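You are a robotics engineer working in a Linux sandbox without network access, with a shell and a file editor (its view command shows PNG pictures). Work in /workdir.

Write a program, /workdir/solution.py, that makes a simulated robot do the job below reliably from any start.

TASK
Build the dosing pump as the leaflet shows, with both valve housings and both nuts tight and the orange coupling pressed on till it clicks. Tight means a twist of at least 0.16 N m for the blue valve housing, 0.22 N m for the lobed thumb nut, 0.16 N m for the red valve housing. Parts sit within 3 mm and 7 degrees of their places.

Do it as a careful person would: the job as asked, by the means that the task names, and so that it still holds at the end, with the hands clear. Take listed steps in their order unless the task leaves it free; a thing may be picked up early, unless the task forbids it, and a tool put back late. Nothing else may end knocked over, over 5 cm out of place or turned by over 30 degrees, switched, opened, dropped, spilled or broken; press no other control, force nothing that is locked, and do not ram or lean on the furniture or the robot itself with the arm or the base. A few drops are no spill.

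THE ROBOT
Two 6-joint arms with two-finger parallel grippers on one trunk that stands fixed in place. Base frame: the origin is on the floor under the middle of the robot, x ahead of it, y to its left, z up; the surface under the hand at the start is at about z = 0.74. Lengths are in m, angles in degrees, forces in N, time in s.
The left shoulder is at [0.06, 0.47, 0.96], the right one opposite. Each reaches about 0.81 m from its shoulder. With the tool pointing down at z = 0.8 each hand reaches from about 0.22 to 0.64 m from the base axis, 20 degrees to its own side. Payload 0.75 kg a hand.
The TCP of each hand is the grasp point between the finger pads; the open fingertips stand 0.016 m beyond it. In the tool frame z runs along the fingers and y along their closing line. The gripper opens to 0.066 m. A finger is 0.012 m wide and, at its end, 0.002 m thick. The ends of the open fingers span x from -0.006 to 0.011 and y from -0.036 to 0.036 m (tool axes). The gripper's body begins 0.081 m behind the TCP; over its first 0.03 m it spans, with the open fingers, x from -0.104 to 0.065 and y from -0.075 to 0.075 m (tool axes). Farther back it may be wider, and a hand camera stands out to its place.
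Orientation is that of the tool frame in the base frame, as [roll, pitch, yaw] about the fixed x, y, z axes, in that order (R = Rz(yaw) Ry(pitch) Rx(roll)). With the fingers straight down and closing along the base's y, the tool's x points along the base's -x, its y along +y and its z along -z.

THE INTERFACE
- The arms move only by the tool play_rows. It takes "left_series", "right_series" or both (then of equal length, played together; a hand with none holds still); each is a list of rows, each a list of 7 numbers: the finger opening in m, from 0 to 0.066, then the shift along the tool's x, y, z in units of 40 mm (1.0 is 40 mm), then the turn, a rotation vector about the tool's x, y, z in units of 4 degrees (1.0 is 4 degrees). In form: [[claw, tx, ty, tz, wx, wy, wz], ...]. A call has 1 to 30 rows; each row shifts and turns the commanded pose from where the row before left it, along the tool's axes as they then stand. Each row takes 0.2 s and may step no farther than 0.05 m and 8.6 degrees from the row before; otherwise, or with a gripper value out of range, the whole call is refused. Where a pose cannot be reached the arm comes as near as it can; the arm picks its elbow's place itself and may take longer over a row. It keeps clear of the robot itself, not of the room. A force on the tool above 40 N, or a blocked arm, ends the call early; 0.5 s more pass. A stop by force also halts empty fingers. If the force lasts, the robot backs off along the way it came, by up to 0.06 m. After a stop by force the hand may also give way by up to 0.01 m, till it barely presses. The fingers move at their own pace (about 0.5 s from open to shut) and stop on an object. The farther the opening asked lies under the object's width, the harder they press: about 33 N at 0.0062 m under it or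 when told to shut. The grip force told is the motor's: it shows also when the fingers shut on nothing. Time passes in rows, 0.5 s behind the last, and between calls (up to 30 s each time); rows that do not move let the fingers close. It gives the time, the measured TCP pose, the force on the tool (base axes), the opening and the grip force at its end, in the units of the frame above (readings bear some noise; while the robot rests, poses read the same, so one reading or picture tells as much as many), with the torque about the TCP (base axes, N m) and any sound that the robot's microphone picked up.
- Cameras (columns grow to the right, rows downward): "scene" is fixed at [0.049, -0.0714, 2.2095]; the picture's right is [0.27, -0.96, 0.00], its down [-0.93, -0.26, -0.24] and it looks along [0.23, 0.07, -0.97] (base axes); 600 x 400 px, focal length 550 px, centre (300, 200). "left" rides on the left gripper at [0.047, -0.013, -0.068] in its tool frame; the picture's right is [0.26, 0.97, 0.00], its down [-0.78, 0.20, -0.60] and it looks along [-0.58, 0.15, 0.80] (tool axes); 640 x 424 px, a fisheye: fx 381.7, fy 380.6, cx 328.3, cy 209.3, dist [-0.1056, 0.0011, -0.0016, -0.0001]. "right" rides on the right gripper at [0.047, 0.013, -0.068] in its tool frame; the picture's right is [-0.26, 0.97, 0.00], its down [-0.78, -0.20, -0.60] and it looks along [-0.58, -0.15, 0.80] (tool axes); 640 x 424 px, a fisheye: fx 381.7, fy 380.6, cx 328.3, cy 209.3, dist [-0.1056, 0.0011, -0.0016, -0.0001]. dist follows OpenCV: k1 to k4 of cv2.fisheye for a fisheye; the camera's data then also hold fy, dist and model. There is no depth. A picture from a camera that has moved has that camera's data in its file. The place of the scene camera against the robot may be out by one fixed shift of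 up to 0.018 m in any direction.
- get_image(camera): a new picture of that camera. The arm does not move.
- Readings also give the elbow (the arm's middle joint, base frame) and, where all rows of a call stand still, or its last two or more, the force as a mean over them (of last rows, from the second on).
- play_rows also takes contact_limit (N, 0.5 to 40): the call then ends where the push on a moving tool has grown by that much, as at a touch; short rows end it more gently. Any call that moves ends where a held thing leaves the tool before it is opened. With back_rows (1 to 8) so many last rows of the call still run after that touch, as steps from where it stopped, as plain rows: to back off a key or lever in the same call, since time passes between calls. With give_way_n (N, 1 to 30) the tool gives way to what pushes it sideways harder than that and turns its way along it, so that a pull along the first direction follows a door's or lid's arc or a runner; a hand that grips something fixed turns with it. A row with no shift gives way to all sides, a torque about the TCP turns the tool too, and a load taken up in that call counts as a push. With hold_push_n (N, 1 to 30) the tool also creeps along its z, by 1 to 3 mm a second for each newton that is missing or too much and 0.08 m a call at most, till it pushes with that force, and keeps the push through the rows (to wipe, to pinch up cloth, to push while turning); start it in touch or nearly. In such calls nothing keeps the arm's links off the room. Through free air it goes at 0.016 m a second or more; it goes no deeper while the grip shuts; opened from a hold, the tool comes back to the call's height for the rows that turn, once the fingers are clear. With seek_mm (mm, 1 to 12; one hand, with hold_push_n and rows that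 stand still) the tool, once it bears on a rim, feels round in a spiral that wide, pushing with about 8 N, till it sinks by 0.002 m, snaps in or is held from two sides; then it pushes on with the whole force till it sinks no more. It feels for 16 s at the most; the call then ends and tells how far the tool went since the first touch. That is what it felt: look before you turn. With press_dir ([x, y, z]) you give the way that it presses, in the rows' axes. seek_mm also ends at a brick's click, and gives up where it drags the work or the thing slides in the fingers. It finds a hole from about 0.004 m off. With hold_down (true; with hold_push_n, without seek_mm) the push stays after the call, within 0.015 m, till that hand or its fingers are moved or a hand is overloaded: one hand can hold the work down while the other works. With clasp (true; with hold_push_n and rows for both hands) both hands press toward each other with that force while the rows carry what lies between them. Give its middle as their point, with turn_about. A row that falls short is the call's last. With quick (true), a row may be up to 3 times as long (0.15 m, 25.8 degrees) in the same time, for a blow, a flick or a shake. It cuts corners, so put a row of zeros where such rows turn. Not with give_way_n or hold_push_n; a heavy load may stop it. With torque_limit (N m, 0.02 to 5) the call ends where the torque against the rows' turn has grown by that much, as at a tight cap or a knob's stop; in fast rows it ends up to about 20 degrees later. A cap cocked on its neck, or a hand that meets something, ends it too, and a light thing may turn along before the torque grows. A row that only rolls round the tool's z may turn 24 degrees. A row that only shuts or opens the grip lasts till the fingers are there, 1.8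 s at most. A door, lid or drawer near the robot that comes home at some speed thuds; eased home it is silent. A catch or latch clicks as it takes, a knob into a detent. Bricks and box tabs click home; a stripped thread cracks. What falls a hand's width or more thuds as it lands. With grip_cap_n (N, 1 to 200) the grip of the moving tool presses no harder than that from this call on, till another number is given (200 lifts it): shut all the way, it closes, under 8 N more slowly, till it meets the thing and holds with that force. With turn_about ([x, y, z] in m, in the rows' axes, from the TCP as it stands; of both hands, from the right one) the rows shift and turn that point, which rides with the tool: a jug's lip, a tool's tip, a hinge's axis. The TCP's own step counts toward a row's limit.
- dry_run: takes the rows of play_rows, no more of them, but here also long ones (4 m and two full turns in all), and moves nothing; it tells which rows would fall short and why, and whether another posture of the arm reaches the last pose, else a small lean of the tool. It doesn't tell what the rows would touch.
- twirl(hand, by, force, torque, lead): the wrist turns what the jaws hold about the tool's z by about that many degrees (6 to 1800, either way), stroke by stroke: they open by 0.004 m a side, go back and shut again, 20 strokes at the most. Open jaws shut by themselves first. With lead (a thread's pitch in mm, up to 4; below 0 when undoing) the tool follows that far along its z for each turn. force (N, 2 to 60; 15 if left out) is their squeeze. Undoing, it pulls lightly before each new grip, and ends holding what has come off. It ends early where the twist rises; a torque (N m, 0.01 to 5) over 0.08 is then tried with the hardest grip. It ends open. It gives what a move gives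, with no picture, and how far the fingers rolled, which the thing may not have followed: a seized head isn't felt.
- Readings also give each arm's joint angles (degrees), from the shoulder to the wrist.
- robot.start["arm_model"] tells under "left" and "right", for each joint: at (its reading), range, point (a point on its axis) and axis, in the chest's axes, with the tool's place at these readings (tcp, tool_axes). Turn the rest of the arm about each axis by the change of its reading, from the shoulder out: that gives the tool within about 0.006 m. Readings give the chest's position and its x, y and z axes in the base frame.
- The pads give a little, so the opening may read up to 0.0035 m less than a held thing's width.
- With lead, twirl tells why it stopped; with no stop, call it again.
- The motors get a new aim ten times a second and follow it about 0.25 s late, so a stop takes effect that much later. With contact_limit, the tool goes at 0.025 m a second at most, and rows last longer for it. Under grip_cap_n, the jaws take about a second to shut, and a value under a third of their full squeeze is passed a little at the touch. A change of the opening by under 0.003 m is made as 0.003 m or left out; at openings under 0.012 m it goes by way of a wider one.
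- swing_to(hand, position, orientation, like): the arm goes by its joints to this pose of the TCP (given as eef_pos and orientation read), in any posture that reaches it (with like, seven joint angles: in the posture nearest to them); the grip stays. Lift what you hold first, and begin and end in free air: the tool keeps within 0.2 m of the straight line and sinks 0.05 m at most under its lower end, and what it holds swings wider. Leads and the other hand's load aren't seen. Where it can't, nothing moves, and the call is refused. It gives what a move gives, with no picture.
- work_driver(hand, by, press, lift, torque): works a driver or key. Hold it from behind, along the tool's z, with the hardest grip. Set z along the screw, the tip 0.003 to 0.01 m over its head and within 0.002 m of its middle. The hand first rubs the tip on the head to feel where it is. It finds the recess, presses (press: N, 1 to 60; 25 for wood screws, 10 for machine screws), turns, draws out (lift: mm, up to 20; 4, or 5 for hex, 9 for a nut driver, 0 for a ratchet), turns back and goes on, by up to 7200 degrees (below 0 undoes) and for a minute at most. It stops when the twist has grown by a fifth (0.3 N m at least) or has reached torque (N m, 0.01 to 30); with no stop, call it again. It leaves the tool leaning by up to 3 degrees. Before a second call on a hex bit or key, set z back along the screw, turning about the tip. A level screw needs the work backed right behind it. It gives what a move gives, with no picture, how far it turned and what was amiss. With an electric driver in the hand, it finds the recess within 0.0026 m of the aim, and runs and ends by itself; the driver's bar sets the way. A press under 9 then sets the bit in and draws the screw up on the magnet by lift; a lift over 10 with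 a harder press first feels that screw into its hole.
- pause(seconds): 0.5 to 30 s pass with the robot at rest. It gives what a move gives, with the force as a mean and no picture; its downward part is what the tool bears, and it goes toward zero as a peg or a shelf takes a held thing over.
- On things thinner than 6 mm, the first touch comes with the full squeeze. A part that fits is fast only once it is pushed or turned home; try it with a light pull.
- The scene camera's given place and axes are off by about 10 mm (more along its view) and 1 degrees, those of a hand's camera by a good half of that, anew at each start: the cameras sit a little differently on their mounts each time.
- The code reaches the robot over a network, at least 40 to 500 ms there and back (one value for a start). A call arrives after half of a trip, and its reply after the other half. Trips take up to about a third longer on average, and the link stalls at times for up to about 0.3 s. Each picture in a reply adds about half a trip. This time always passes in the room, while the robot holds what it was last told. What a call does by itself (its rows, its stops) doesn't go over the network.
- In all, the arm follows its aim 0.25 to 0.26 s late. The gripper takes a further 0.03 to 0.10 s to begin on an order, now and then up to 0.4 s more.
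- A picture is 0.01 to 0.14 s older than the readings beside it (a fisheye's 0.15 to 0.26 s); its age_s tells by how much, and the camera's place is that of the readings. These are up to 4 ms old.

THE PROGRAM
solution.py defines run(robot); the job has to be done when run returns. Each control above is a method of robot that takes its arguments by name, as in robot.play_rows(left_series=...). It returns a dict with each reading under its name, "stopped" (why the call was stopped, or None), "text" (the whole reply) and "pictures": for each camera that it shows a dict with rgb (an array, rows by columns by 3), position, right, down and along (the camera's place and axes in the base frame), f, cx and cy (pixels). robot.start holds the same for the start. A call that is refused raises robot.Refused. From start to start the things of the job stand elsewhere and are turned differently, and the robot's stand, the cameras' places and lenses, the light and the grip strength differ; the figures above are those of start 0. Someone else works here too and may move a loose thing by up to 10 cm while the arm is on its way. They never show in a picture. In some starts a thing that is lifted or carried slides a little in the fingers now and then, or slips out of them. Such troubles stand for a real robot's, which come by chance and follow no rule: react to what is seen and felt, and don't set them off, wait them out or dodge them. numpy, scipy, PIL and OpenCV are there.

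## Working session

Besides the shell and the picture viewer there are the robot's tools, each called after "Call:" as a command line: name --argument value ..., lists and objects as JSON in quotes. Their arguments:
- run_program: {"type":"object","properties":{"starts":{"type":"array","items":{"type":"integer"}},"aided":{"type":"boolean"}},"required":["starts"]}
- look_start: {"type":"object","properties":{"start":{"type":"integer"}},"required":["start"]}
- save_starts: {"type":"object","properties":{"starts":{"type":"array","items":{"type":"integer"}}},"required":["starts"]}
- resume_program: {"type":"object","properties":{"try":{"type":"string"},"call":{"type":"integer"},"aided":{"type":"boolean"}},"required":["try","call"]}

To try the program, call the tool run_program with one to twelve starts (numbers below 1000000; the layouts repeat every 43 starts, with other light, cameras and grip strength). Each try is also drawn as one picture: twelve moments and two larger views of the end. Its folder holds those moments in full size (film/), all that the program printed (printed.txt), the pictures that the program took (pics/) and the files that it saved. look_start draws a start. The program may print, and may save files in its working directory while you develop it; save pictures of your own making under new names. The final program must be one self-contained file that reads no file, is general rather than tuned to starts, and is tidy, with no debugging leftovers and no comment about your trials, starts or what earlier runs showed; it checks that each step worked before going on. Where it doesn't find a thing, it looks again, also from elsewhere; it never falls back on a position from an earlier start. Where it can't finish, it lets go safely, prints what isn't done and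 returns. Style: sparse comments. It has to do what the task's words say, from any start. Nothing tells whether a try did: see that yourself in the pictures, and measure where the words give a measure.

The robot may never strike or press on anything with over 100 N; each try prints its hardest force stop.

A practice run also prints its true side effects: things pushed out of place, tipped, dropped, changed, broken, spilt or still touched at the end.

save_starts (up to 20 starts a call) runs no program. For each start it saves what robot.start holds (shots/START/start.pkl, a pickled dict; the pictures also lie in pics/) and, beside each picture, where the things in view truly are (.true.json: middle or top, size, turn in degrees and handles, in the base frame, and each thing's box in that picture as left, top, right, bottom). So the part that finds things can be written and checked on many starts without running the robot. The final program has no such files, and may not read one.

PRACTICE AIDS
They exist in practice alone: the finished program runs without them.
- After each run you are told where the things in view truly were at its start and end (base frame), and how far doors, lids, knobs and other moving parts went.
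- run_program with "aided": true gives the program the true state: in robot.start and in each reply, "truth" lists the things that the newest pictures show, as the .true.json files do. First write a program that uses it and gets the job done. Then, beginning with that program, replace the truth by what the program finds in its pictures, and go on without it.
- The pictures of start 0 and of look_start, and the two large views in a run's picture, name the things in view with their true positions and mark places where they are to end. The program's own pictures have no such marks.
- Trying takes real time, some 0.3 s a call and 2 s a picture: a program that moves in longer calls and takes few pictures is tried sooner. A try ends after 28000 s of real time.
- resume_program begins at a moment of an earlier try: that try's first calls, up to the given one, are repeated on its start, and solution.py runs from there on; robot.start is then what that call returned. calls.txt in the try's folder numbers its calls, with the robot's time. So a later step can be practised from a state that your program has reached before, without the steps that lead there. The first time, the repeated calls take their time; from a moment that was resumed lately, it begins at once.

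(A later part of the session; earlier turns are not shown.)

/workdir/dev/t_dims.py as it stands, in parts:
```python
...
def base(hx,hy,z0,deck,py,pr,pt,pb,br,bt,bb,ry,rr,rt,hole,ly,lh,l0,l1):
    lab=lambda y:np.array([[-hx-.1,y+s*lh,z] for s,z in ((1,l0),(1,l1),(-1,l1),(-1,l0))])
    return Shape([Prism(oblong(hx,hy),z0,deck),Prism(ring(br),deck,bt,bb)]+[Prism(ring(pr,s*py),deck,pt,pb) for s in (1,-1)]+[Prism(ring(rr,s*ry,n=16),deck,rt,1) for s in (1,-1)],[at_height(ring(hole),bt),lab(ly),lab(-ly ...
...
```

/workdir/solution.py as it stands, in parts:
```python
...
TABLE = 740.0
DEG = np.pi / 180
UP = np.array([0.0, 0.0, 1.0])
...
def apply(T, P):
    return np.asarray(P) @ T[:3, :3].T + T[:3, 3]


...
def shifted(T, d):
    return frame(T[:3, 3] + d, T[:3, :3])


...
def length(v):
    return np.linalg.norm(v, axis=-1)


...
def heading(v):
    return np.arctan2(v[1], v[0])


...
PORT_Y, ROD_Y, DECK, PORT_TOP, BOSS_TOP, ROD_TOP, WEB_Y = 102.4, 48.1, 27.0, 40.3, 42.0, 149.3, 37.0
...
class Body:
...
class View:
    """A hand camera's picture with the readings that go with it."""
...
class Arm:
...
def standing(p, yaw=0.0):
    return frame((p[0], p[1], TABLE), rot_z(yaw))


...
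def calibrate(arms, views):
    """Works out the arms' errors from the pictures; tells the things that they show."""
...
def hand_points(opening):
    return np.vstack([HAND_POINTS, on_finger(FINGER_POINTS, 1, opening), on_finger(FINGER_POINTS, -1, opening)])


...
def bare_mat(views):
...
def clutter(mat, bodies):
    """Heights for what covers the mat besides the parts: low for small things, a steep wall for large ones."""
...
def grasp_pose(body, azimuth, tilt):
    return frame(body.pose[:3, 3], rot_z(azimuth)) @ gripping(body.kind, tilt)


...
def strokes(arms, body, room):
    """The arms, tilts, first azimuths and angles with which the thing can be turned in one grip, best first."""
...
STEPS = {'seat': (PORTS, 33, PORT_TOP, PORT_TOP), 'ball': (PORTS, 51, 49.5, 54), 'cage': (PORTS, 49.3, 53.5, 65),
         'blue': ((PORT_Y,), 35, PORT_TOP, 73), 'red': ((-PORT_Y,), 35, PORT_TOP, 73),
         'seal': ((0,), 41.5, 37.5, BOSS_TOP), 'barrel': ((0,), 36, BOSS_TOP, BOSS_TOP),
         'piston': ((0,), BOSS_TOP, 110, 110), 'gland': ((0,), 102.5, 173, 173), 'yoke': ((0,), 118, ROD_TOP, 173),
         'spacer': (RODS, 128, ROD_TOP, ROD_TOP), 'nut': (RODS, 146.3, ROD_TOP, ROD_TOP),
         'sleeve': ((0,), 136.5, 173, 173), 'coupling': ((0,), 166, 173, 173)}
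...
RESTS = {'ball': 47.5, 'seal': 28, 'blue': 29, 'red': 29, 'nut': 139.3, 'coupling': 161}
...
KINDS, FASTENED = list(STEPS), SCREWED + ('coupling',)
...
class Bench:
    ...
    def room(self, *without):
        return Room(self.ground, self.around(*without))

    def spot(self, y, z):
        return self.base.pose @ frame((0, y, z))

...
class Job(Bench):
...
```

View /tmp/a.png

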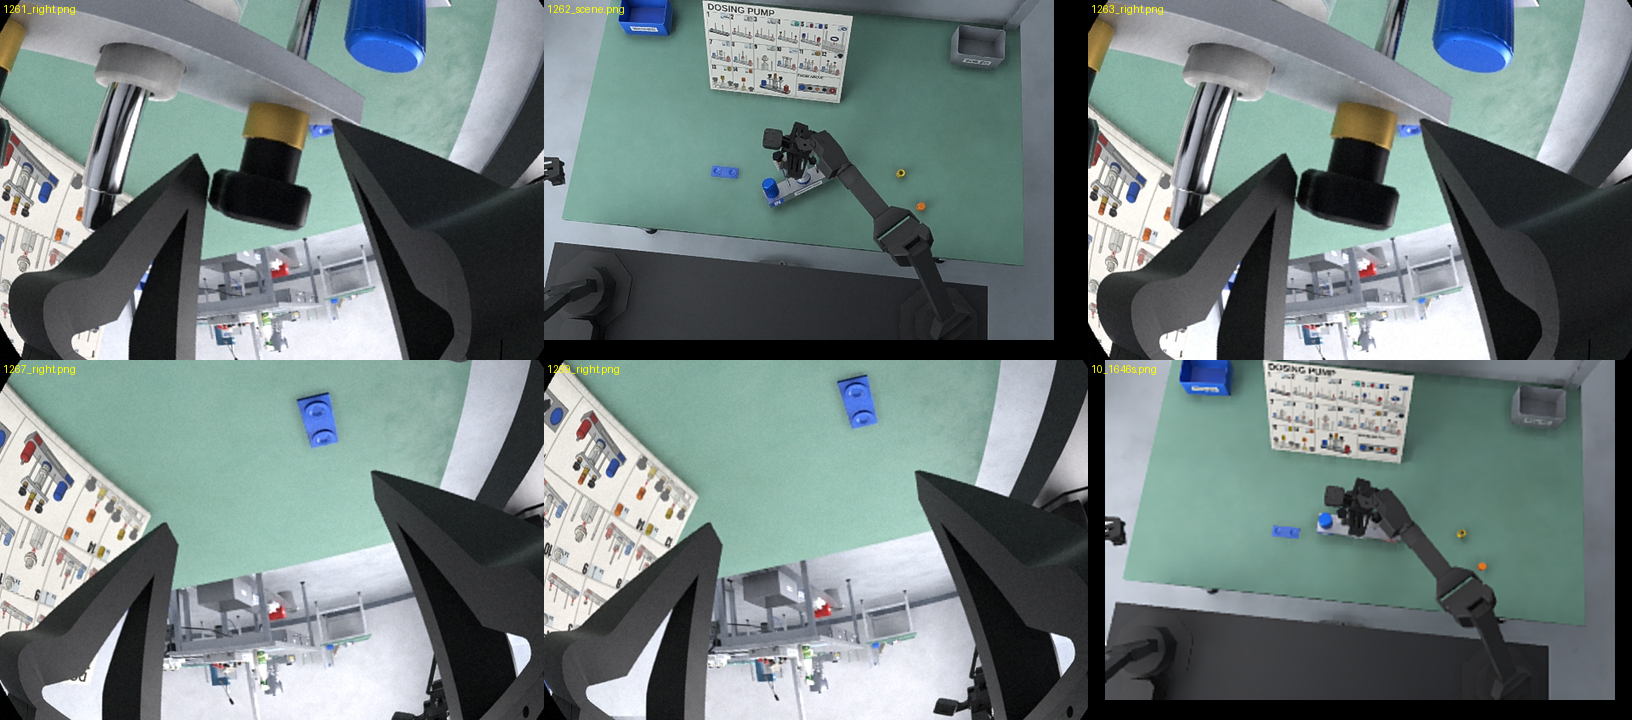

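```bash
cd /workdir; cat > dev/t_89.py <<'E'
from fake import *
import json,glob,os
D='/workdir/runs/069_start1089'
def load():
    arms=[]
    for st in pickle.load(open(D+'/arms.pkl','rb')):
        a=Arm.__new__(Arm); a.__dict__.update(st); arms.append(a)
    pics=[p for p in sorted(glob.glob(D+'/pics/*t.png'))][1:]
    meta=pickle.load(open(D+'/views.pkl','rb')); assert len(pics)==len(meta),(len(pics),len(meta))
    done=os.path.exists(D+'/cal.pkl')
    if done:
        errors,found,ground=pickle.load(open(D+'/cal.pkl','rb'))
        for a,e in zip(arms,errors): a.error,a.calibrated=e,True
    views=[]
    for p,(name,q,op) in zip(pics,meta):
        pic=json.load(open(p[:-4]+'.json')); pic['rgb']=cv2.imread(p)[...,::-1].copy(); arm=arms[name=='right']; arm.joints,arm.opening=q,op; views.append(View(arm,pic))
    if not done:
        found=calibrate(arms,views[4:]); ground=clutter(bare_mat(views[4:]),found); found=[(b.kind,b.pose) for b in found]
        pickle.dump(([a.error for a in arms],found,ground),open(D+'/cal.pkl','wb'))
    job=Job.__new__(Job); job.arms=arms; job.ground=ground; job.loose=[Body(*b) for b in found if b[0] in('sleeve','coupling')]
    job.missed=[];job.strays=[];job.taken=[];job.doubted=[];job.unsure=False
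    job.base=Body('base',standing([476,-51],0)); job.origin=job.base.pose; job.todo={k:list(s[0]) for k,s in STEPS.items()}; job.fitted=[]
    for k in KINDS[:-2]:
        job.fitted+=[Body(k,job.spot(y,RESTS.get(k,STEPS[k][1]))) for y in job.todo[k][::-1]]; job.todo[k]=[]
    return job,views,found
if __name__=='__main__':
    job,views,found=load()
    print([(k,p[:3,3].round(),round(heading(p[:,0])/DEG)) for k,p in found]); print([a.error.round(3) for a in job.arms])
    nut=job.fitted[-1]; print(nut.middle)
    for a in job.arms: a.error=np.zeros(18)
    for z in (146.3,139.3):
        nut.pose=job.spot(ROD_Y,z)
        print(z,[(a.name,round(t/DEG),round(s/DEG),round(n/DEG)) for a,t,s,n in strokes(job.arms,nut,job.room(nut))[:6]])
    pts=hand_points(42.6); rod=job.spot(0,0)[:2,3]
    for tilt in (0,14.4,21.6,28.8,36):
        for drop in (-7,0,5,10):
            row=[]
            for az in range(-10,101,10):
                P=apply(shifted(grasp_pose(nut,az*DEG,tilt*DEG),-drop*UP),pts); r=length(P[:,:2]-rod); h=P[:,2]-TABLE
                row.append(min(np.hypot(np.maximum(r-4.2,0),np.maximum(h-173,0)).min(),np.hypot(np.maximum(r-5.8,0),np.maximum(h-161.5,0)).min()))
            print(tilt,drop,np.round(row))
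E
cd dev; time python3 t_89.py; sed -n 1075,1125p ../solution.py
```

```text
[('sleeve', array([ 489., -362.,  740.]), -2), ('coupling', array([ 393., -430.,  740.]), 0), ('yoke', array([227., -86., 740.]), -1)]
[array([ 0.94,  3.04, -8.22,  0.01, -0.  , -0.  ,  0.  ,  0.  ,  0.  , -0.01,  0.01,  0.  ,  2.3 ,  3.94, -0.12, -0.  , -0.  ,  0.  ]), array([ 3.69,  6.68,  2.61,  0.01, -0.  ,  0.  ,  0.01, -0.01, -0.  ,  0.02, -0.  ,  0.09, -2.3 , -3.94,  0.54, -0.  ,  0.  ,  0.01])]
[476.   -2.9 891.3]
146.3 [('right', 29, 93, 105), ('right', 22, 73, 75), ('left', 29, -9, 95), ('left', 22, -29, 65), ('left', 36, 1, 110), ('left', 43, 6, 120)]
139.3 [('left', 29, -9, 95), ('left', 22, -29, 65), ('left', 36, 1, 110), ('left', 43, 6, 120), ('right', 22, 78, 35), ('right', 22, 28, 30)]
0 -7 [15. 16. 15. 14. 14. 16. 21. 25. 29. 33. 37. 33.]
0 0 [13. 14. 13. 11. 11. 14. 19. 24. 28. 32. 37. 32.]
0 5 [11. 12. 12. 10. 10. 13. 18. 23. 27. 32. 36. 32.]
0 10 [10. 11. 10.  8.  8. 12. 17. 22. 26. 31. 36. 31.]
14.4 -7 [16. 16. 15. 12. 11. 12. 16. 20. 24. 29. 34. 29.]
14.4 0 [14. 14. 13. 10.  7.  8. 13. 17. 21. 26. 31. 26.]
14.4 5 [12. 12. 11.  9.  5.  6. 11. 15. 19. 24. 30. 24.]
14.4 10 [11. 11. 10.  7.  3.  4.  9. 13. 17. 23. 29. 23.]
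21.6 -7 [17. 16. 14. 12.  9.  9. 13. 17. 21. 26. 31. 26.]
21.6 0 [15. 14. 13.  9.  5.  5.  9. 13. 17. 22. 28. 22.]
21.6 5 [13. 13. 11.  8.  4.  2.  7. 11. 15. 20. 27. 20.]
21.6 10 [12. 11.  9.  7.  3.  0.  4.  8. 12. 19. 25. 19.]
28.8 -7 [17. 16. 14. 11.  7.  7. 10. 13. 17. 22. 28. 22.]
28.8 0 [15. 14. 12.  9.  5.  3.  5.  9. 13. 19. 25. 19.]
28.8 5 [14. 13. 11.  8.  3.  0.  2.  6. 10. 17. 24. 17.]
28.8 10 [13. 12. 10.  7.  2.  0.  0.  3.  8. 15. 22. 15.]
36 -7 [18. 17. 14. 11.  6.  3.  7.  9. 13. 18. 25. 18.]
36 0 [16. 15. 13.  9.  4.  0.  2.  4.  9. 15. 22. 15.]
36 5 [16. 13. 11.  8.  4.  0.  0.  1.  6. 13. 21. 13.]
36 10 [15. 12. 10.  6.  2.  0.  0.  0.  4. 12. 20. 12.]
            poses = [standing(near + shape.radius * unit((near - view.eye) * [1, 1, 0]))]
        else:
            poses = [standing(p)]
        for group in filter(None, (poses, anyhow and fallen(kind, p))):
            body = max((Body(kind, pose) for pose in group), key=lambda b: Patch(view, b).score)
            patch = Patch(view, body)
            if patch.score > 0.15 and patch.clear > 0.3:
                out.append((patch, body))
    return out


def apart(a, b):
    """Whether two things on the bench leave each other room; a ball may lie inside the seal."""
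    if {a.kind, b.kind} == {'ball', 'seal'}:
        return True
    for one, other in ((a, b), (b, a)):
        prism = one.shape.prisms[0]
        p = apply(inv(one.pose), other.middle)
        if lean(one.pose) < 0.5 and (prism.normal @ p[:2] - prism.offset).max() < 8:
            return False
    return length((a.middle - b.middle)[:2]) > 20


def search(views, kinds, known=(), ground=None, missed=()):
    """The things of these kinds that the pictures show, best first, but for likenesses that have misled twice."""
    found = []
    for kind in kinds:
        tried = []
        for _, body in sorted((g for view in views for g in guesses(view, kind, bool(known))), key=lambda g: -g[0].score):
            if len(tried) > 12 or any(length(body.middle - p) < 6 for p in tried):
                continue
            tried.append(body.middle)
            if all(apart(body, other) for other in known) and agreement(views, body) > 0.1:
                climb(views, body, (8, 3, 1) if kind in ('base', 'yoke', 'piston') else (2, 1))
                tried.append(body.middle)
                found.append((agreement(views, body), body))
    chosen = []
    for score, body in sorted(found, key=lambda f: -f[0]):
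        body.score = score
        others = list(known) + chosen
        free = body.middle[0] > 185 if ground is None else ground[cell(body.middle)] < TABLE + 10
        misled = sum(b.kind == body.kind and b.score > score - 0.15 and not apart(b, body) for b in missed) > 1
        if (score > 0.3 and free and not misled and sum(b.kind == body.kind for b in others) < STOCK[body.kind][0]
                and all(apart(body, other) for other in others)):
            chosen.append(body)
    return chosen


# ---------------------------------------------------------------- calibration

def landmarks(views):
real	0m12.427s
user	0m11.471s
sys	0m0.907s
```

```bash
cd /workdir; ls; wc -l src/*.py; grep -n "def " src/h_*.py src/g_*.py
```

```text
__pycache__
dev
pics
runs
shots
sol_064.py
sol_066.py
sol_068.py
solution.py
src
src_034
src_041
src_049
src_054
src_055
src_060
src_064
src_065
src_067
start0
   117 src/a_geometry.py
   151 src/b_shapes.py
   308 src/c_vision.py
   324 src/d_arm.py
   294 src/e_find.py
   149 src/f_room.py
   247 src/g_plan.py
   939 src/h_job.py
  2529 total
src/h_job.py:3:def note(*a): pass  #D
src/h_job.py:4:def snap(*a): pass  #D
src/h_job.py:5:def stage(*a): pass  #D
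src/h_job.py:31:def grips(arm, body):
src/h_job.py:36:def has_slid(arm):
src/h_job.py:42:def laden(arm, opening):
src/h_job.py:47:def turn_since(arm, azimuth):
src/h_job.py:54:    def __init__(self, robot):
src/h_job.py:61:    def bodies(self):
src/h_job.py:64:    def around(self, *without):
src/h_job.py:67:    def room(self, *without):
src/h_job.py:70:    def spot(self, y, z):
src/h_job.py:73:    def look(self, arm):
src/h_job.py:83:    def go(self, arm, T, opening=0):
src/h_job.py:90:    def travel(self, arm, T, opening=0):
src/h_job.py:92:        def drive(path):
src/h_job.py:105:    def survey(self):
src/h_job.py:133:    def confirm(self, view, body, span):
src/h_job.py:144:    def lose(self, body):
src/h_job.py:149:    def lookouts(self, near):
src/h_job.py:163:    def watch(self, body, top):
src/h_job.py:176:    def close_views(self, body, known):
src/h_job.py:184:    def look_for(self, kind, near, known):
src/h_job.py:186:        def holds_up(body):
src/h_job.py:210:    def move_base(self, pose):
src/h_job.py:215:    def pump(self):
src/h_job.py:221:    def locate(self, view):
src/h_job.py:236:    def glances(self, arm, view, body, others):
src/h_job.py:254:    def find_base(self, arm, view):
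src/h_job.py:267:    def find_strays(self):
src/h_job.py:285:    def gauge(self, view, body):
src/h_job.py:304:    def __init__(self, robot):
src/h_job.py:310:    def get_round(self, body, move, opening):
src/h_job.py:331:    def pick(self, body, move):
src/h_job.py:346:    def check_hold(self, arm):
src/h_job.py:361:    def let_go(self, arm, body):
src/h_job.py:366:    def goal(self, arm, site):
src/h_job.py:374:    def set_down(self, arm, site):
src/h_job.py:399:    def shed(self, arm):
src/h_job.py:415:    def put_back(self, arm):
src/h_job.py:423:    def snatch(self, body):
src/h_job.py:436:    def grip_on(self, arms, handles, *without):
src/h_job.py:447:    def haul(self, arm, handle, shift):
src/h_job.py:459:    def haulers(self, shift):
src/h_job.py:465:    def drag_base(self, shift):
src/h_job.py:477:    def drag_yoke(self, yoke, shift):
src/h_job.py:479:        def ends(y, part):
src/h_job.py:482:        def costs(way):
src/h_job.py:494:    def foreseen(self, kind):
src/h_job.py:498:    def site(self, kind, y, room):
src/h_job.py:502:    def start(self, body, room):
src/h_job.py:505:    def ease(self, body, others):
src/h_job.py:508:    def ease_at(self, body, kind):
src/h_job.py:513:    def relay(self, body, move):
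src/h_job.py:519:    def stow(self, body, *shunned):
src/h_job.py:529:    def unblock(self, site, without, measure=None, spared=()):
src/h_job.py:531:        def cost(*gone):
src/h_job.py:544:    def drags(self, dragged, body):
src/h_job.py:561:    def make_way(self, body):
src/h_job.py:576:    def clear_ahead(self, kind):
src/h_job.py:591:    def fetch(self, kind):
src/h_job.py:620:    def insert(self, arm, place, short):
src/h_job.py:625:        def aim(z, aside=(0, 0)):
src/h_job.py:655:    def level(self, arm):
src/h_job.py:658:    def lower(self, arm, goal, depth):
src/h_job.py:660:        def off():
src/h_job.py:663:        def upright():
src/h_job.py:689:    def stroke(self, arm, body, angle, near):
src/h_job.py:711:    def get_over(self, body):
src/h_job.py:721:    def screw(self, body, most=np.inf, near=False):
src/h_job.py:762:    def fasten(self, kind):
src/h_job.py:776:    def click(self, body):
src/h_job.py:802:    def inspect(self, arm, body):
src/h_job.py:822:    def place_of(self, body):
src/h_job.py:825:    def review(self):
src/h_job.py:833:    def start_thread(self, arm, goal):
src/h_job.py:845:    def install(self, kind):
src/h_job.py:867:    def recover(self):
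src/h_job.py:887:    def unfinished(self, kind):
src/h_job.py:890:    def progress(self):
src/h_job.py:893:    def build(self):
src/h_job.py:916:    def withdraw(self):
src/h_job.py:929:def run(robot):
src/g_plan.py:14:def plain(body):
src/g_plan.py:21:def pad(kind, pitch=0.0):
src/g_plan.py:30:def gripping(kind, pitch, aside=0.0):
src/g_plan.py:42:def grasp_pose(body, azimuth, tilt):
src/g_plan.py:46:def grips_of(kind):
src/g_plan.py:52:def hover(kind, pose):
src/g_plan.py:58:def opening_for(kind, pose):
src/g_plan.py:64:def pose_cost(arm, T, room, points, rise):
src/g_plan.py:85:    def __init__(self, kind, pose, room, lift=None, shunned=()):
src/g_plan.py:91:    def among(self, room):
src/g_plan.py:96:    def best(self, arm, grip):
src/g_plan.py:110:    def table(self, arm):
src/g_plan.py:116:    def ease(self, arms):
src/g_plan.py:125:    def scarcity(self, arms):
src/g_plan.py:133:    def __init__(self, arms, start, site):
src/g_plan.py:142:def rough_grip(arms, body, room):
src/g_plan.py:160:def free_spots(room, body, toward, sides):
src/g_plan.py:175:def open_sites(room, body, toward, sides):
src/g_plan.py:184:def first_move(arms, body, start, goal, room, direct=True):
src/g_plan.py:202:def turnable(arm, body, tilt, room, azimuths):
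src/g_plan.py:211:def first_stroke(arm, body, room):
src/g_plan.py:217:def strokes(arms, body, room):
src/g_plan.py:233:def press_pose(body, azimuth, tilt):
src/g_plan.py:239:def best_press(arms, body, room):
```

```bash
cd /workdir; cat src/h_*.py
```

```text
# ---------------------------------------------------------------- the job

def note(*a): pass  #D
def snap(*a): pass  #D
def stage(*a): pass  #D
# In the leaflet's order. kind: its places along the base, and the height of its foot where it is let go,
# where the close fit begins, and where it clears all that is below.
PORTS, RODS = (PORT_Y, -PORT_Y), (ROD_Y, -ROD_Y)
STEPS = {'seat': (PORTS, 33, PORT_TOP, PORT_TOP), 'ball': (PORTS, 51, 49.5, 54), 'cage': (PORTS, 49.3, 53.5, 65),
         'blue': ((PORT_Y,), 35, PORT_TOP, 73), 'red': ((-PORT_Y,), 35, PORT_TOP, 73),
         'seal': ((0,), 41.5, 37.5, BOSS_TOP), 'barrel': ((0,), 36, BOSS_TOP, BOSS_TOP),
         'piston': ((0,), BOSS_TOP, 110, 110), 'gland': ((0,), 102.5, 173, 173), 'yoke': ((0,), 118, ROD_TOP, 173),
         'spacer': (RODS, 128, ROD_TOP, ROD_TOP), 'nut': (RODS, 146.3, ROD_TOP, ROD_TOP),
         'sleeve': ((0,), 136.5, 173, 173), 'coupling': ((0,), 166, 173, 173)}
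# Where the things end that fall, are screwed or are pressed into place from there.
RESTS = {'ball': 47.5, 'seal': 28, 'blue': 29, 'red': 29, 'nut': 139.3, 'coupling': 161}
# How far above its place a thing may be let go, where that is more than the errors of measuring.
SLACK = {'piston': 10, 'yoke': 6, 'spacer': 6, 'sleeve': 6}
# The aims of the tries at a close fit, toward the shoulder and across: a push drifts away from the shoulder.
ASIDES = np.array([(0.7, 0), (0.7, 0), (2.1, 0), (1.1, 1.4), (1.1, -1.4), (-0.8, 0.9), (-0.8, -0.9)])
KINDS, FASTENED = list(STEPS), SCREWED + ('coupling',)
PITCH = {'blue': 2.0, 'red': 2.0, 'nut': 1.25}
# Twists as the motors read them, with room for their friction.
NEAR_TIGHT, TIGHT = 0.22, {'blue': 0.44, 'red': 0.44, 'nut': 0.5}
# The first nut stops this short of its spacer, or it would tip the yoke.
FIRST_NUT = 1750 * DEG
# With more edge points than these, one picture is enough to place the base.
SHOWS_WELL = 110


def grips(arm, body):
    width = GRIPS[body.kind][0]
    return arm.opening > max(width - 8, 0.4 * width)


def has_slid(arm):
    """Whether the held thing sits too differently from how it was taken, or no longer shows as it did."""
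    slid = gap(*(T @ frame(GRIPS[arm.held.kind][1] * UP) for T in (arm.first_grasp, arm.grasp)))
    return length(slid[:3]) > 7 or length(slid[3:]) > 9 * DEG or (arm.seen < 0.3 and arm.held.kind in SLACK)


def laden(arm, opening):
    """Points on the hand and on what it holds."""
    return np.vstack([hand_points(opening)] + ([apply(arm.grasp, arm.held.shape.corners)] if arm.held else []))


def turn_since(arm, azimuth):
    return (azimuth - arm.azimuth + 0.5) % (2 * np.pi) - 0.5


class Bench:
    """What stands where, and the looking that keeps this up to date."""

    def __init__(self, robot):
        self.arms = [Arm(robot, name) for name in ('left', 'right')]
        self.loose, self.fitted, self.base = [], [], None
        self.ground = np.full(CELLS, TABLE, np.float32)
        self.origin, self.missed, self.strays, self.taken, self.unsure = None, [], [], [], False

    @property
    def bodies(self):
        return self.loose + self.fitted + [self.base] * (self.base is not None)

    def around(self, *without):
        return [b for b in self.bodies if b not in without]

    def room(self, *without):
        return Room(self.ground, self.around(*without))

    def spot(self, y, z):
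        return self.base.pose @ frame((0, y, z))

    def look(self, arm):
        """A picture; things whose places show bare in it are noted as strays."""
        view = arm.look()
        self.last_view = view  #D
        for body in self.loose:
            if body is not arm.held and body not in self.strays and Patch(view, body).gone:
                note('  STRAY', body.kind, body.middle.round()); snap('stray', view, self.bodies)
                self.strays.append(body)
        return view

    def go(self, arm, T, opening=0):
        """Travels to the tool pose T through free air, with the other arm out of the way."""
        for other in self.arms:
            if other is not arm and abs(other.joints - other.home()).max() > 5 * DEG:
                self.travel(other, other.true_at(other.home()))
        self.travel(arm, T, opening)

    def travel(self, arm, T, opening=0):
        """The fingers take another opening only where they are above all things."""
        def drive(path):
            if path and not arm.drive([q - 0.3 * DEG * SHOULDER for q in path], rest=1):
                raise Trouble('the arm was stopped on its way')

        openings = [arm.opening] + [opening] * (opening not in (0, arm.asked))
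        over, down = self.room(arm.held).route(arm, T, np.vstack([laden(arm, each) for each in openings]))
        if len(openings) > 1:
            drive(over)
            arm.grip(opening)
            drive(down)
        else:
            drive(over + down)

    def survey(self):
        """Calibrates both arms and finds the parts, looking again from elsewhere while some are missing."""
        views = []
        for arm in self.arms:
            arm.drive([arm.home()])
        for variant in range(3):
            for arm in self.arms:
                for T in arm.survey_poses(variant):
                    arm.drive([arm.solve(T)], rest=3)
                    views.append(arm.look())
                arm.drive([arm.home()])
            found = calibrate(self.arms, views)
            note('survey', len(found), [(b.kind, round(b.score, 2)) for b in found if b.score < 0.5])
            if len(found) == sum(count for count, _ in STOCK.values()):
                break
        self.ground = clutter(bare_mat(views), found)
        self.loose = [b for b in found if b.kind != 'base']
        self.base = next((b for b in found if b.kind == 'base'), None)
        if self.base is None:
            raise Trouble('the base is not to be seen')
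        self.origin = self.base.pose
        for body in self.loose:
            if is_lying(body.pose):
                other_way = lying(body.kind, apply(body.pose, 25 * UP), heading(-body.pose[:, 2]))
                ways = Body(body.kind, body.pose), Body(body.kind, other_way)
                body.pose = max(ways, key=lambda way: refine(views, way, self.around(body)) - mat_at_barb(views, way)).pose
            refine(views, body, self.around(body))

    def confirm(self, view, body, span):
        """Fits a thing on the bench to one close picture; tells how well they agree."""
        turns = {'nut': np.arange(-36, 36, 9), 'yoke': np.arange(-6, 7, 2)}.get(body.kind, [0])
        turns = np.arange(-12, 13, 4) if is_lying(body.pose) else np.array(turns)
        doubt = np.array([4, 4, 1.5, 1e-4, 1e-4, 0.2 if len(turns) > 1 else 1e-4])
        support, _, pose = match(view, body, self.bodies, doubt, span, turns * DEG)
        # The steeper the view, the more the bench's height says about the distance.
        ray = unit(body.middle - view.eye)
        body.pose = shifted(pose, ray * ray[2] * (body.pose[2, 3] - pose[2, 3]) / (ray[2] ** 2 + 0.25))
        return support

    def lose(self, body):
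        self.missed.append(body)
        self.loose = [b for b in self.loose if b is not body]
        self.strays += [body] * (body not in self.strays)

    def lookouts(self, near):
        """Arms and poses to search from: first about a point, then all over the bench."""
        arms = sorted(self.arms, key=lambda arm: length(near - arm.shoulder))
        for turn in (0, 60, -60):
            for arm, tilt in product(arms, (0, 15, 30)):
                axes = pointing(heading(near - arm.shoulder) + turn * DEG, tilt * DEG)
                T = frame(np.r_[near[:2], 955] + (70 + 3 * tilt) * unit(axes[:, 0] * [1, 1, 0]), axes)
                if arm.solve(T) is not None:
                    yield arm, T
                    break
        for variant, arm in product(range(2), arms):
            for T in arm.survey_poses(variant):
                yield arm, T

    def watch(self, body, top):
        """Brings an empty hand over a thing that reaches up to top; tells the arm, if one gets there."""
        room, points, options = self.room(), hand_points(OPEN), []
        for arm, azimuth, tilt in product(self.arms, AZIMUTHS, TILTS):
            axes = pointing(azimuth, tilt)
            T = frame(body.middle - axes[:, 2] * (top + 45 - body.middle[2]) / np.cos(tilt), axes)
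            options.append((pose_cost(arm, T, room, points, 20) + (tilt / (25 * DEG)) ** 2, arm, T))
        for cost, arm, T in sorted(options, key=front)[:5]:
            if cost < np.inf and not any(arm.held for arm in self.arms):
                with suppress(Trouble):
                    self.go(arm, T, OPEN)
                    return arm

    def close_views(self, body, known):
        """Up to three pictures of a thing on the bench from close by."""
        arm = self.watch(body, TABLE + max(body.shape.height, 2 * body.shape.radius))
        views = list(self.glances(arm, self.look(arm), body, known)) if arm else []
        for view in views:
            view.cover([b for b in known if length(b.middle - view.eye) < length(body.middle - view.eye)])
        return views

    def look_for(self, kind, near, known):
        """Searches for a thing that is not where it was thought to be."""
        def holds_up(body):
            refine(views, body, known)
            return kind not in LEANS or way_up(self.close_views(body, known) or views, body, known) > 0.3

        views = []
        for arm, T in self.lookouts(near):
            try:
                self.go(arm, T, 0 if arm.held else OPEN)
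            except Trouble:
                continue
            views.append(self.look(arm))
            views[-1].cover(known)
            for body in search(views, [kind], known, self.ground, self.missed):
                note('  found', kind, len(views), body.middle.round(), 'score %.2f' % body.score); snap('for', views[-1], known + [body])
                if len(views) > 1 or body.score > 0.6:
                    first = copy(body)
                    if holds_up(body):
                        return body
                    self.missed += [first, first]
        for body in search(views, [kind], known, self.ground):
            if body.score > 0.55 and holds_up(body):
                return body
        raise Trouble(f'no {NAMES[kind]} is to be seen')

    def move_base(self, pose):
        for body in self.fitted:
            body.pose = pose @ inv(self.base.pose) @ body.pose
        self.base.pose = pose

    def pump(self):
        """The base and the parts that stand firmly on it as one thing, and all the other things."""
        firm = [b for b in self.fitted if b.kind not in ('ball', 'seal', 'nut', 'coupling')]
        level = standing(self.base.pose[:3, 3], heading(self.base.pose[:, 0]))
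        return Body('base', level, joined(self.base, firm)), self.around(self.base, *firm)

    def locate(self, view):
        """Follows the base, which may slide; tells by how many edge points it shows, or 0 if that is in doubt."""
        (pump, others), doubt = self.pump(), np.array([3, 3, 0.8, 0.002, 0.002, 0.02])
        support, count, pose = match(view, pump, others, doubt, 11, np.arange(-3, 4) * 1.3 * DEG)
        if length(gap(pump.pose, pose)[:2]) > 2.8:
            sight = fit([view], pump, doubt / [3, 3, 1, 1, 1, 2], others, (6, 4, 2.5))[0]
            note('  jump', gap(self.base.pose, pose)[:2].round(1), 'support %.2f favour %.2f' % (support, favour(view, pump, others, pump.pose, pose)))
            if length(gap(pump.pose, pose)[:2]) > 2 and favour(view, pump, others, pump.pose, pose) < 0.17:
                support, count, pose = sight.support(pump.pose), min(len(sight.P), SHOWS_WELL), pump.pose
        note('  base support %.2f n %d' % (support, count), gap(self.base.pose, pose)[:3].round(1), 'z %.1f yaw %.1f' % (pose[2, 3] - TABLE, heading(pose[:, 0]) / DEG))
        if support < 0.42 + 12 / (count + 1):
            return 0
        self.move_base(pose)
        return count

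    def glances(self, arm, view, body, others):
        """This picture, then two from poses near by at which the most of the thing should show."""
        yield view
        opening, options, used = 0 if arm.held else OPEN, [], [view.tool]
        room, points = self.room(arm.held), laden(arm, opening or arm.opening)
        P = apply(body.pose, body.shape.outline(apply(inv(body.pose), view.eye), 3)[0])
        for x, y, z, turn in product((-45, 0, 45), (-90, -45, 0, 45, 90), (15, 60), (-30, 0, 30)):
            T = shifted(swung(view.tool, view.tool[:3, 3], turn * DEG), rot_z(arm.azimuth) @ [x, y, z])
            if arm.solve(T) is not None and room.clearance(T, points) >= 12:
                screens = [Body(b.kind, T @ arm.grasp) if b is arm.held else b for b in others]
                options.append((view.moved(T).shows(P, screens).sum() / (150 + length(np.array([x, y, z, turn]))), T))
        for _, T in sorted(options, key=front, reverse=True)[:20]:
            if len(used) < 3 and all(length(gap(T, other)[:3]) > 40 for other in used):
                with suppress(Trouble):
                    self.go(arm, T, opening)
                    used.append(T)
                    yield self.look(arm)

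    def find_base(self, arm, view):
        """Makes sure of the base, from aside where it is hidden; tells whether this view was enough."""
        counts = []
        for seen in self.glances(arm, view, *self.pump()):
            counts.append(self.locate(seen))
            snap('base', seen, self.bodies)
            if counts[-1] > SHOWS_WELL:
                break
        if not any(counts):
            self.strays.append(self.base)
            raise Trouble('the base is not where it was')
        return len(counts) == 1

    def find_strays(self):
        self.taken, self.strays = [], [b for b in self.strays if b not in self.fitted]
        while self.strays:
            self.loose = [b for b in self.loose if b not in self.strays]
            stray = self.strays.pop()
            if stray is self.base:
                pose = self.look_for('base', stray.middle, self.loose).pose
                self.origin = pose @ frame(R=rot_z(np.pi * (pose[:2, 0] @ stray.pose[:2, 0] < 0)))
                self.move_base(self.origin)
            else:
                with suppress(Trouble):
                    self.loose.append(self.look_for(stray.kind, stray.middle, self.bodies))
        # A ball inside the seal is reckoned to lie at its wall, where a finger would push it.
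        for seal, ball in product(self.loose, repeat=2):
            off = (ball.middle - seal.middle) * [1, 1, 0]
            if (seal.kind, ball.kind) == ('seal', 'ball') and length(off) < 12:
                ball.pose = standing(seal.middle + 12 * unit(off))

    def gauge(self, view, body):
        """How far above its place a fitted thing shows, and how well its edges agree there."""
        if body.kind == 'ball':
            probes = Body('ball', body.pose), Body('bore', body.pose)
            ball, bore = (fit([view], b, spread(0.5, 0.05), (), (4, 2.5))[0].support(b.pose) for b in probes)
< truncated lines 290-631 >
...5] * (entry >= home):
            view, before = self.check_hold(arm), self.base.pose
            if not self.find_base(arm, view) or length(gap(before, self.base.pose)[:2]) > 8:
                self.go(arm, aim(top) @ inv(arm.grasp))
                self.check_hold(arm)
            if has_slid(arm):
                raise Trouble(f'the {NAMES[kind]} has slid in the fingers')
            for z in sorted({clear, entry}, reverse=True):
                if z < top:
                    arm.approach(aim(z + 2 + short * (z < home), aside) @ inv(arm.grasp), arm.grasp[:3, 3], 0.8)
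                    note('  at', where(self, arm, self.base.pose @ place))
            if not grips(arm, arm.held):
                raise Trouble(f'the {NAMES[kind]} is not in the fingers')
            if entry >= home and not self.lower(arm, aim(home + short, aside), entry - home - short):
                arm.rise(max(entry + 12 - self.level(arm), 12))
                top = self.level(arm) + 4
            elif kind not in SCREWED or self.start_thread(arm, aim(home)):
                return
            else:
                top = clear + 16
                arm.rise(top - self.level(arm))
                self.go(arm, aim(top) @ inv(arm.grasp))
        raise Trouble(f'the {NAMES[kind]} does not go in')

    def level(self, arm):
        return (arm.pose @ arm.grasp)[2, 3] - self.base.pose[2, 3]

    def lower(self, arm, goal, depth):
        """Pushes lightly down and feels for the way in at a rim; tells whether the thing is in far enough to be let go."""
        def off():
            return gap(goal, arm.pose @ arm.grasp)

        def upright():
            self.check_hold(arm)
            snap('in', self.last_view, self.bodies)
            return length(off()[3:5]) < 10 * DEG and (arm.seen > 0.4 or kind not in SLACK)

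        kind = arm.held.kind
        # Feeling round would tip a nut, or the seat under a cage; a cage drops into place by itself.
        seeks, slack = {'nut': (0, 3), 'cage': (0, 5)}.get(kind, (2, SLACK.get(kind, np.clip(depth / 3, 1.6, 2.5))))
        while True:
            before = off()[2]
            arm.press(3, rows=int(np.clip(before / 3 + 4, 4, 16)))
            note('  press', where(self, arm, goal))
            stuck = off()[2] > max(slack, before - 3)
            if stuck and not seeks:
                return off()[2] < depth - 10 and upright()
            if stuck:
                arm.press(4, seek_mm=3)
                note('  seek', where(self, arm, goal))
                seeks, slack = seeks - 1, max(slack, min(0.75 * depth, 2.8))
            if length(off()[:2]) > (3.3 if kind == 'nut' else 4.5 if off()[2] > depth - 4 else 8):
                return off()[2] < depth - 10 and upright()
            if (stuck or off()[2] <= slack) and not upright():
                return False
            if off()[2] <= slack:
                return True

    def stroke(self, arm, body, angle, near):
        """Turns the gripped thing on, in small steps once it is near tight; tells the greatest twist."""
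        first, start, twist, tight = arm.pose, arm.azimuth, 0.0, TIGHT[body.kind]
        if not near:
            options = dict(hold_push_n=3, press_dir=arm.down().tolist()) if body.turned < 400 * DEG else {}
            done = arm.swing(body.middle, -angle, rest=2, torque_limit=0.25, **options)
            twist = arm.moment[2] if done else max(arm.moment[2], 0.25)
            note('  stroke %.0f' % (turn_since(arm, start) / DEG), arm.force, arm.moment, '%.1f' % arm.opening)
        if near or twist > NEAR_TIGHT:
            arm.grip(0, grip_cap_n=200)
            twist, slack = 0.0, 0
            while twist < tight and turn_since(arm, start) < angle - 3 * DEG and slack < 8:
                if not arm.swing(body.middle, -5 * DEG, first, rest=2):
                    break
                twist, slack = max(twist, arm.moment[2]), (slack + 1) * (arm.moment[2] < 0.15)
                note('  tighten %.1f' % (turn_since(arm, start) / DEG), arm.force, arm.moment, '%.1f' % arm.opening, (gap(swung(first, body.middle, -turn_since(arm, start)), arm.pose) / [1, 1, 1, DEG, DEG, DEG]).round(1))
            twist *= slack < 8
        body.turned += turn_since(arm, start)
        height = max(STEPS[body.kind][1] - PITCH[body.kind] * body.turned / (2 * np.pi), RESTS[body.kind])
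        body.pose = frame(np.r_[body.pose[:2, 3], self.base.pose[2, 3] + height], body.pose[:3, :3])
        return twist

    def get_over(self, body):
        """Brings a hand over a thing that is to be turned; tells the stroke and the azimuth at which the hand is."""
        for arm, tilt, start, angle in strokes(self.arms, body, self.room(body))[:5]:
            for azimuth in start - np.arange(0, angle - 10 * DEG, 10 * DEG):
                with suppress(Trouble):
                    above = shifted(grasp_pose(body, azimuth, tilt), hover(body.kind, body.pose) * UP)
                    self.go(arm, above, GRIPS[body.kind][0] + 9)
                    return arm, tilt, start, angle, azimuth
        raise Trouble(f'no way to get at the {NAMES[body.kind]}')

    def screw(self, body, most=np.inf, near=False):
        """Turns a thing that sits on its thread until it is tight, or has had the most turn that it is to get."""
        squeeze, rise = GRIPS[body.kind][2], hover(body.kind, body.pose)
        arm, tilt, start, angle, azimuth = self.get_over(body)
        note('  strokes', arm.name, tilt / DEG, start / DEG, angle / DEG)
        body.tight, limit = False, min(most, body.turned + 3200 * DEG)
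        for _ in range(150):
            if body.turned > limit - 20 * DEG:
                break
            view = self.look(arm)
            snap('tw', view, self.bodies)
            if not self.locate(view) or abs(turn_since(arm, azimuth)) > 20 * DEG:
                note('  ANEW')
                arm.rise(rise)
                self.find_base(arm, self.look(arm))
                arm, tilt, start, angle, azimuth = self.get_over(body)
            goal = grasp_pose(body, azimuth, tilt)
            for _ in range(3):
                arm.approach(goal, pad(body.kind), 1.4)
                if length(gap(arm.pose, goal)[:3]) < 5:
                    arm.grip(0, grip_cap_n=squeeze)
                    break
                arm.relax()
                arm.rise(10)
            if arm.asked > 0 or not grips(arm, body):
                self.let_go(arm, body)
                arm.rise(rise)
                self.inspect(arm, body)
                raise Trouble(f'the fingers did not get round the {NAMES[body.kind]}')
            twist = self.stroke(arm, body, min(angle + azimuth - start, limit - body.turned), near)
            self.let_go(arm, body)
            near, body.tight, azimuth = twist > NEAR_TIGHT, twist >= TIGHT[body.kind], start
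            if body.tight:
                break
            arm.swing(body.middle, turn_since(arm, start))
        note('  tight', body.tight, 'after %.0f' % (body.turned / DEG))
        arm.rise(rise)
        self.inspect(arm, body)
        if not body.tight and limit < most:
            raise Trouble(f'the {NAMES[body.kind]} does not get tight')

    def fasten(self, kind):
        """Clicks the coupling on, or tightens; the nuts in turn, until neither gives any more."""
        bodies = [b for b in self.fitted if b.kind == kind]
        if kind == 'coupling':
            return self.click(bodies[0])
        if kind == 'nut' and bodies[0].turned < FIRST_NUT - 30 * DEG and not bodies[0].tight:
            self.screw(bodies[0], FIRST_NUT)
        for k in range(6 * (not self.todo[kind])):
            body = bodies[-1 - k % len(bodies)]
            before = body.turned
            self.screw(body, near=body.tight)
            if len(bodies) == 1 or (k > 0 and body.turned - before < 90 * DEG):
                return

    def click(self, body):
        """Presses ever harder; as the robot stops at 40 N, later tries add the last newtons in one short shove."""
        arm, way = best_press(self.arms, body, self.room(body))
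        note('  click', arm.name, np.array(way) / DEG)
        for gentle, speed in ((37, 12), (28, 12), (28, 18), (24, 24)):
            self.go(arm, shifted(press_pose(body, *way), 18 * UP))
            self.locate(self.look(arm))
            arm.grip(0, grip_cap_n=200)
            arm.approach(shifted(press_pose(body, *way), 1.5 * UP), TIP, 0.8)
            start = apply(arm.pose, TIP)
            for force in [f for f in (5, 8, 12, 16, 20, 24, 28, 31, 34, 37) if f <= gentle] + [50, 60]:
                done = arm.bear(force, TIP, speed)
                note('  click', force, (apply(arm.pose, TIP) - start).round(1), arm.force, (arm.lag / DEG))
                body.tight = any(sound in arm.reply['text'] for sound in ('snap', 'click'))
                if body.tight or not done or length(apply(arm.pose, TIP) - start) > 11:
                    break
            arm.command([arm.joints])
            arm.rise(20)
            arm.grip(OPEN)
            if body.tight:
                body.pose = self.spot(0, RESTS['coupling'])
            self.inspect(arm, body)
            if body.tight:
                return
        raise Trouble('the coupling does not click')

    def inspect(self, arm, body):
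        """Makes sure that a thing is in its place, from aside too if the first look leaves doubt."""
        high = []
        for view in self.glances(arm, self.look(arm), body, self.around(body)):
            self.locate(view)
            (rise, support), own = self.gauge(view, body), Patch(view, body).own
            snap('done', view, self.bodies)
            if rise > 3.5 and body.kind not in FASTENED + ('seal',):
                high += [rise] * bool(support > 0.45 and own > 0.2)
            elif own > (0.15 if body.kind == 'seal' or support > 0.4 else 1 if STOCK[body.kind][1] in ('pale', 'clear') else 0.5):
                return
        self.fitted.remove(body)
        self.todo[body.kind].append(self.place_of(body))
        if high:
            self.loose.append(Body(body.kind, shifted(body.pose, np.median(high) * UP)))
        else:
            self.lose(body)
            self.unsure = True
        raise Trouble(f'the {NAMES[body.kind]} is not in its place')

    def place_of(self, body):
        return min(STEPS[body.kind][0], key=lambda y: length(self.spot(y, 0)[:3, 3] - body.middle))

    def review(self):
        """Makes sure of the uppermost thing at each place on the base, as a mishap may have knocked it off."""
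        for body in {self.place_of(body): body for body in self.fitted}.values():
            if body.kind not in FASTENED and all(length((b.middle - body.middle)[:2]) > 25 for b in self.loose):
                if arm := self.watch(body, body.pose[2, 3] + body.shape.height):
                    self.inspect(arm, body)
        self.unsure = False

    def start_thread(self, arm, goal):
        """Gives the held thing its first turn and tells whether it has caught; a nut is tried with a light pull."""
        body = arm.held
        body.pose, body.turned = goal, 0.0
        self.stroke(arm, body, first_stroke(arm, body, self.room(body)), False)
        note('  started', where(self, arm, goal))
        level = self.level(arm)
        if body.kind == 'nut':
            arm.press(-3, rows=12)
            note('  tug', where(self, arm, goal))
        return self.level(arm) < level + 4

    def install(self, kind):
        move, y = self.fetch(kind)
        arm, body = move.arm, move.arm.held
        goal, short = self.goal(arm, move.site)
        place = inv(self.base.pose) @ goal
        note('  short', short)
        try:
            self.insert(arm, place, short)
        except Trouble:
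            # A thing that slips out of the fingers right over its place may fall into it.
            arm.grip(0, rows=4)
            if grips(arm, body) or length(gap(self.base.pose @ place, arm.pose @ arm.grasp)[:2]) > 30:
                raise
            note('  FELL over its place')
        body.pose = self.spot(y, RESTS[kind]) if kind in ('ball', 'seal') else self.base.pose @ place
        self.loose.remove(body)
        self.fitted.append(body)
        self.todo[kind].remove(y)
        self.let_go(arm, body)
        arm.rise(hover(kind, body.pose))
        self.inspect(arm, body)

    def recover(self):
        """Frees the hands after a step has failed; what they still hold goes back on the bench."""
        for arm in self.arms:
            if "robot's body" in arm.reply['text']:
                arm.rows([arm.read, shifted(arm.read, [12, 0, 30])])
            body = arm.held
            if body:
                self.unsure = True
                arm.grip(0, rows=4)
                body.pose = arm.pose @ arm.grasp
                if grips(arm, body):
                    self.put_back(arm)
                else:
                    arm.held = None
                    self.lose(body)
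            if arm.asked == 0:
                arm.relax()
                arm.grip(arm.opening + 9)
                arm.rise(30)

    def unfinished(self, kind):
        return bool(self.todo[kind]) or (kind in FASTENED and not all(b.tight for b in self.fitted if b.kind == kind))

    def progress(self):
        return sum(1 + body.turned // (2 * np.pi) for body in self.fitted)

    def build(self):
        failures = best = 0
        while kind := next(filter(self.unfinished, KINDS), None):
            try:
                self.recover()
                if self.unsure:
                    self.review()
                self.find_strays()
                if self.todo[kind]:
                    self.clear_ahead(kind)
                    self.install(kind)
                if kind in FASTENED:
                    self.fasten(kind)
                if not self.unfinished(kind):
                    print(f'Done: {NAMES[kind]}.')
                    stage(self, kind)
            except Trouble as trouble:
                print(f'Trouble: {trouble}.')
                note('TROUBLE', trouble)
                failures, best = 1 + failures * (self.progress() <= best), max(best, self.progress())
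                if failures > 6 or 'to be seen' in str(trouble):
                    raise

    def withdraw(self):
        for _ in range(3):
            try:
                self.recover()
            except Trouble as trouble:
                print(f'While clearing up: {trouble}.')
        for arm in self.arms:
            try:
                self.travel(arm, arm.true_at(arm.home()))
            except Trouble:
                arm.rise(80)


def run(robot):
    job = Job(robot)
    try:
        job.survey()
        stage(job, 'survey')
        job.build()
        print('The pump is built.')
    except Trouble as trouble:
        print(f'Stopped: {trouble}. Not done:', ', '.join(NAMES[kind] for kind in STEPS if job.unfinished(kind)))
    finally:
        job.withdraw()
```

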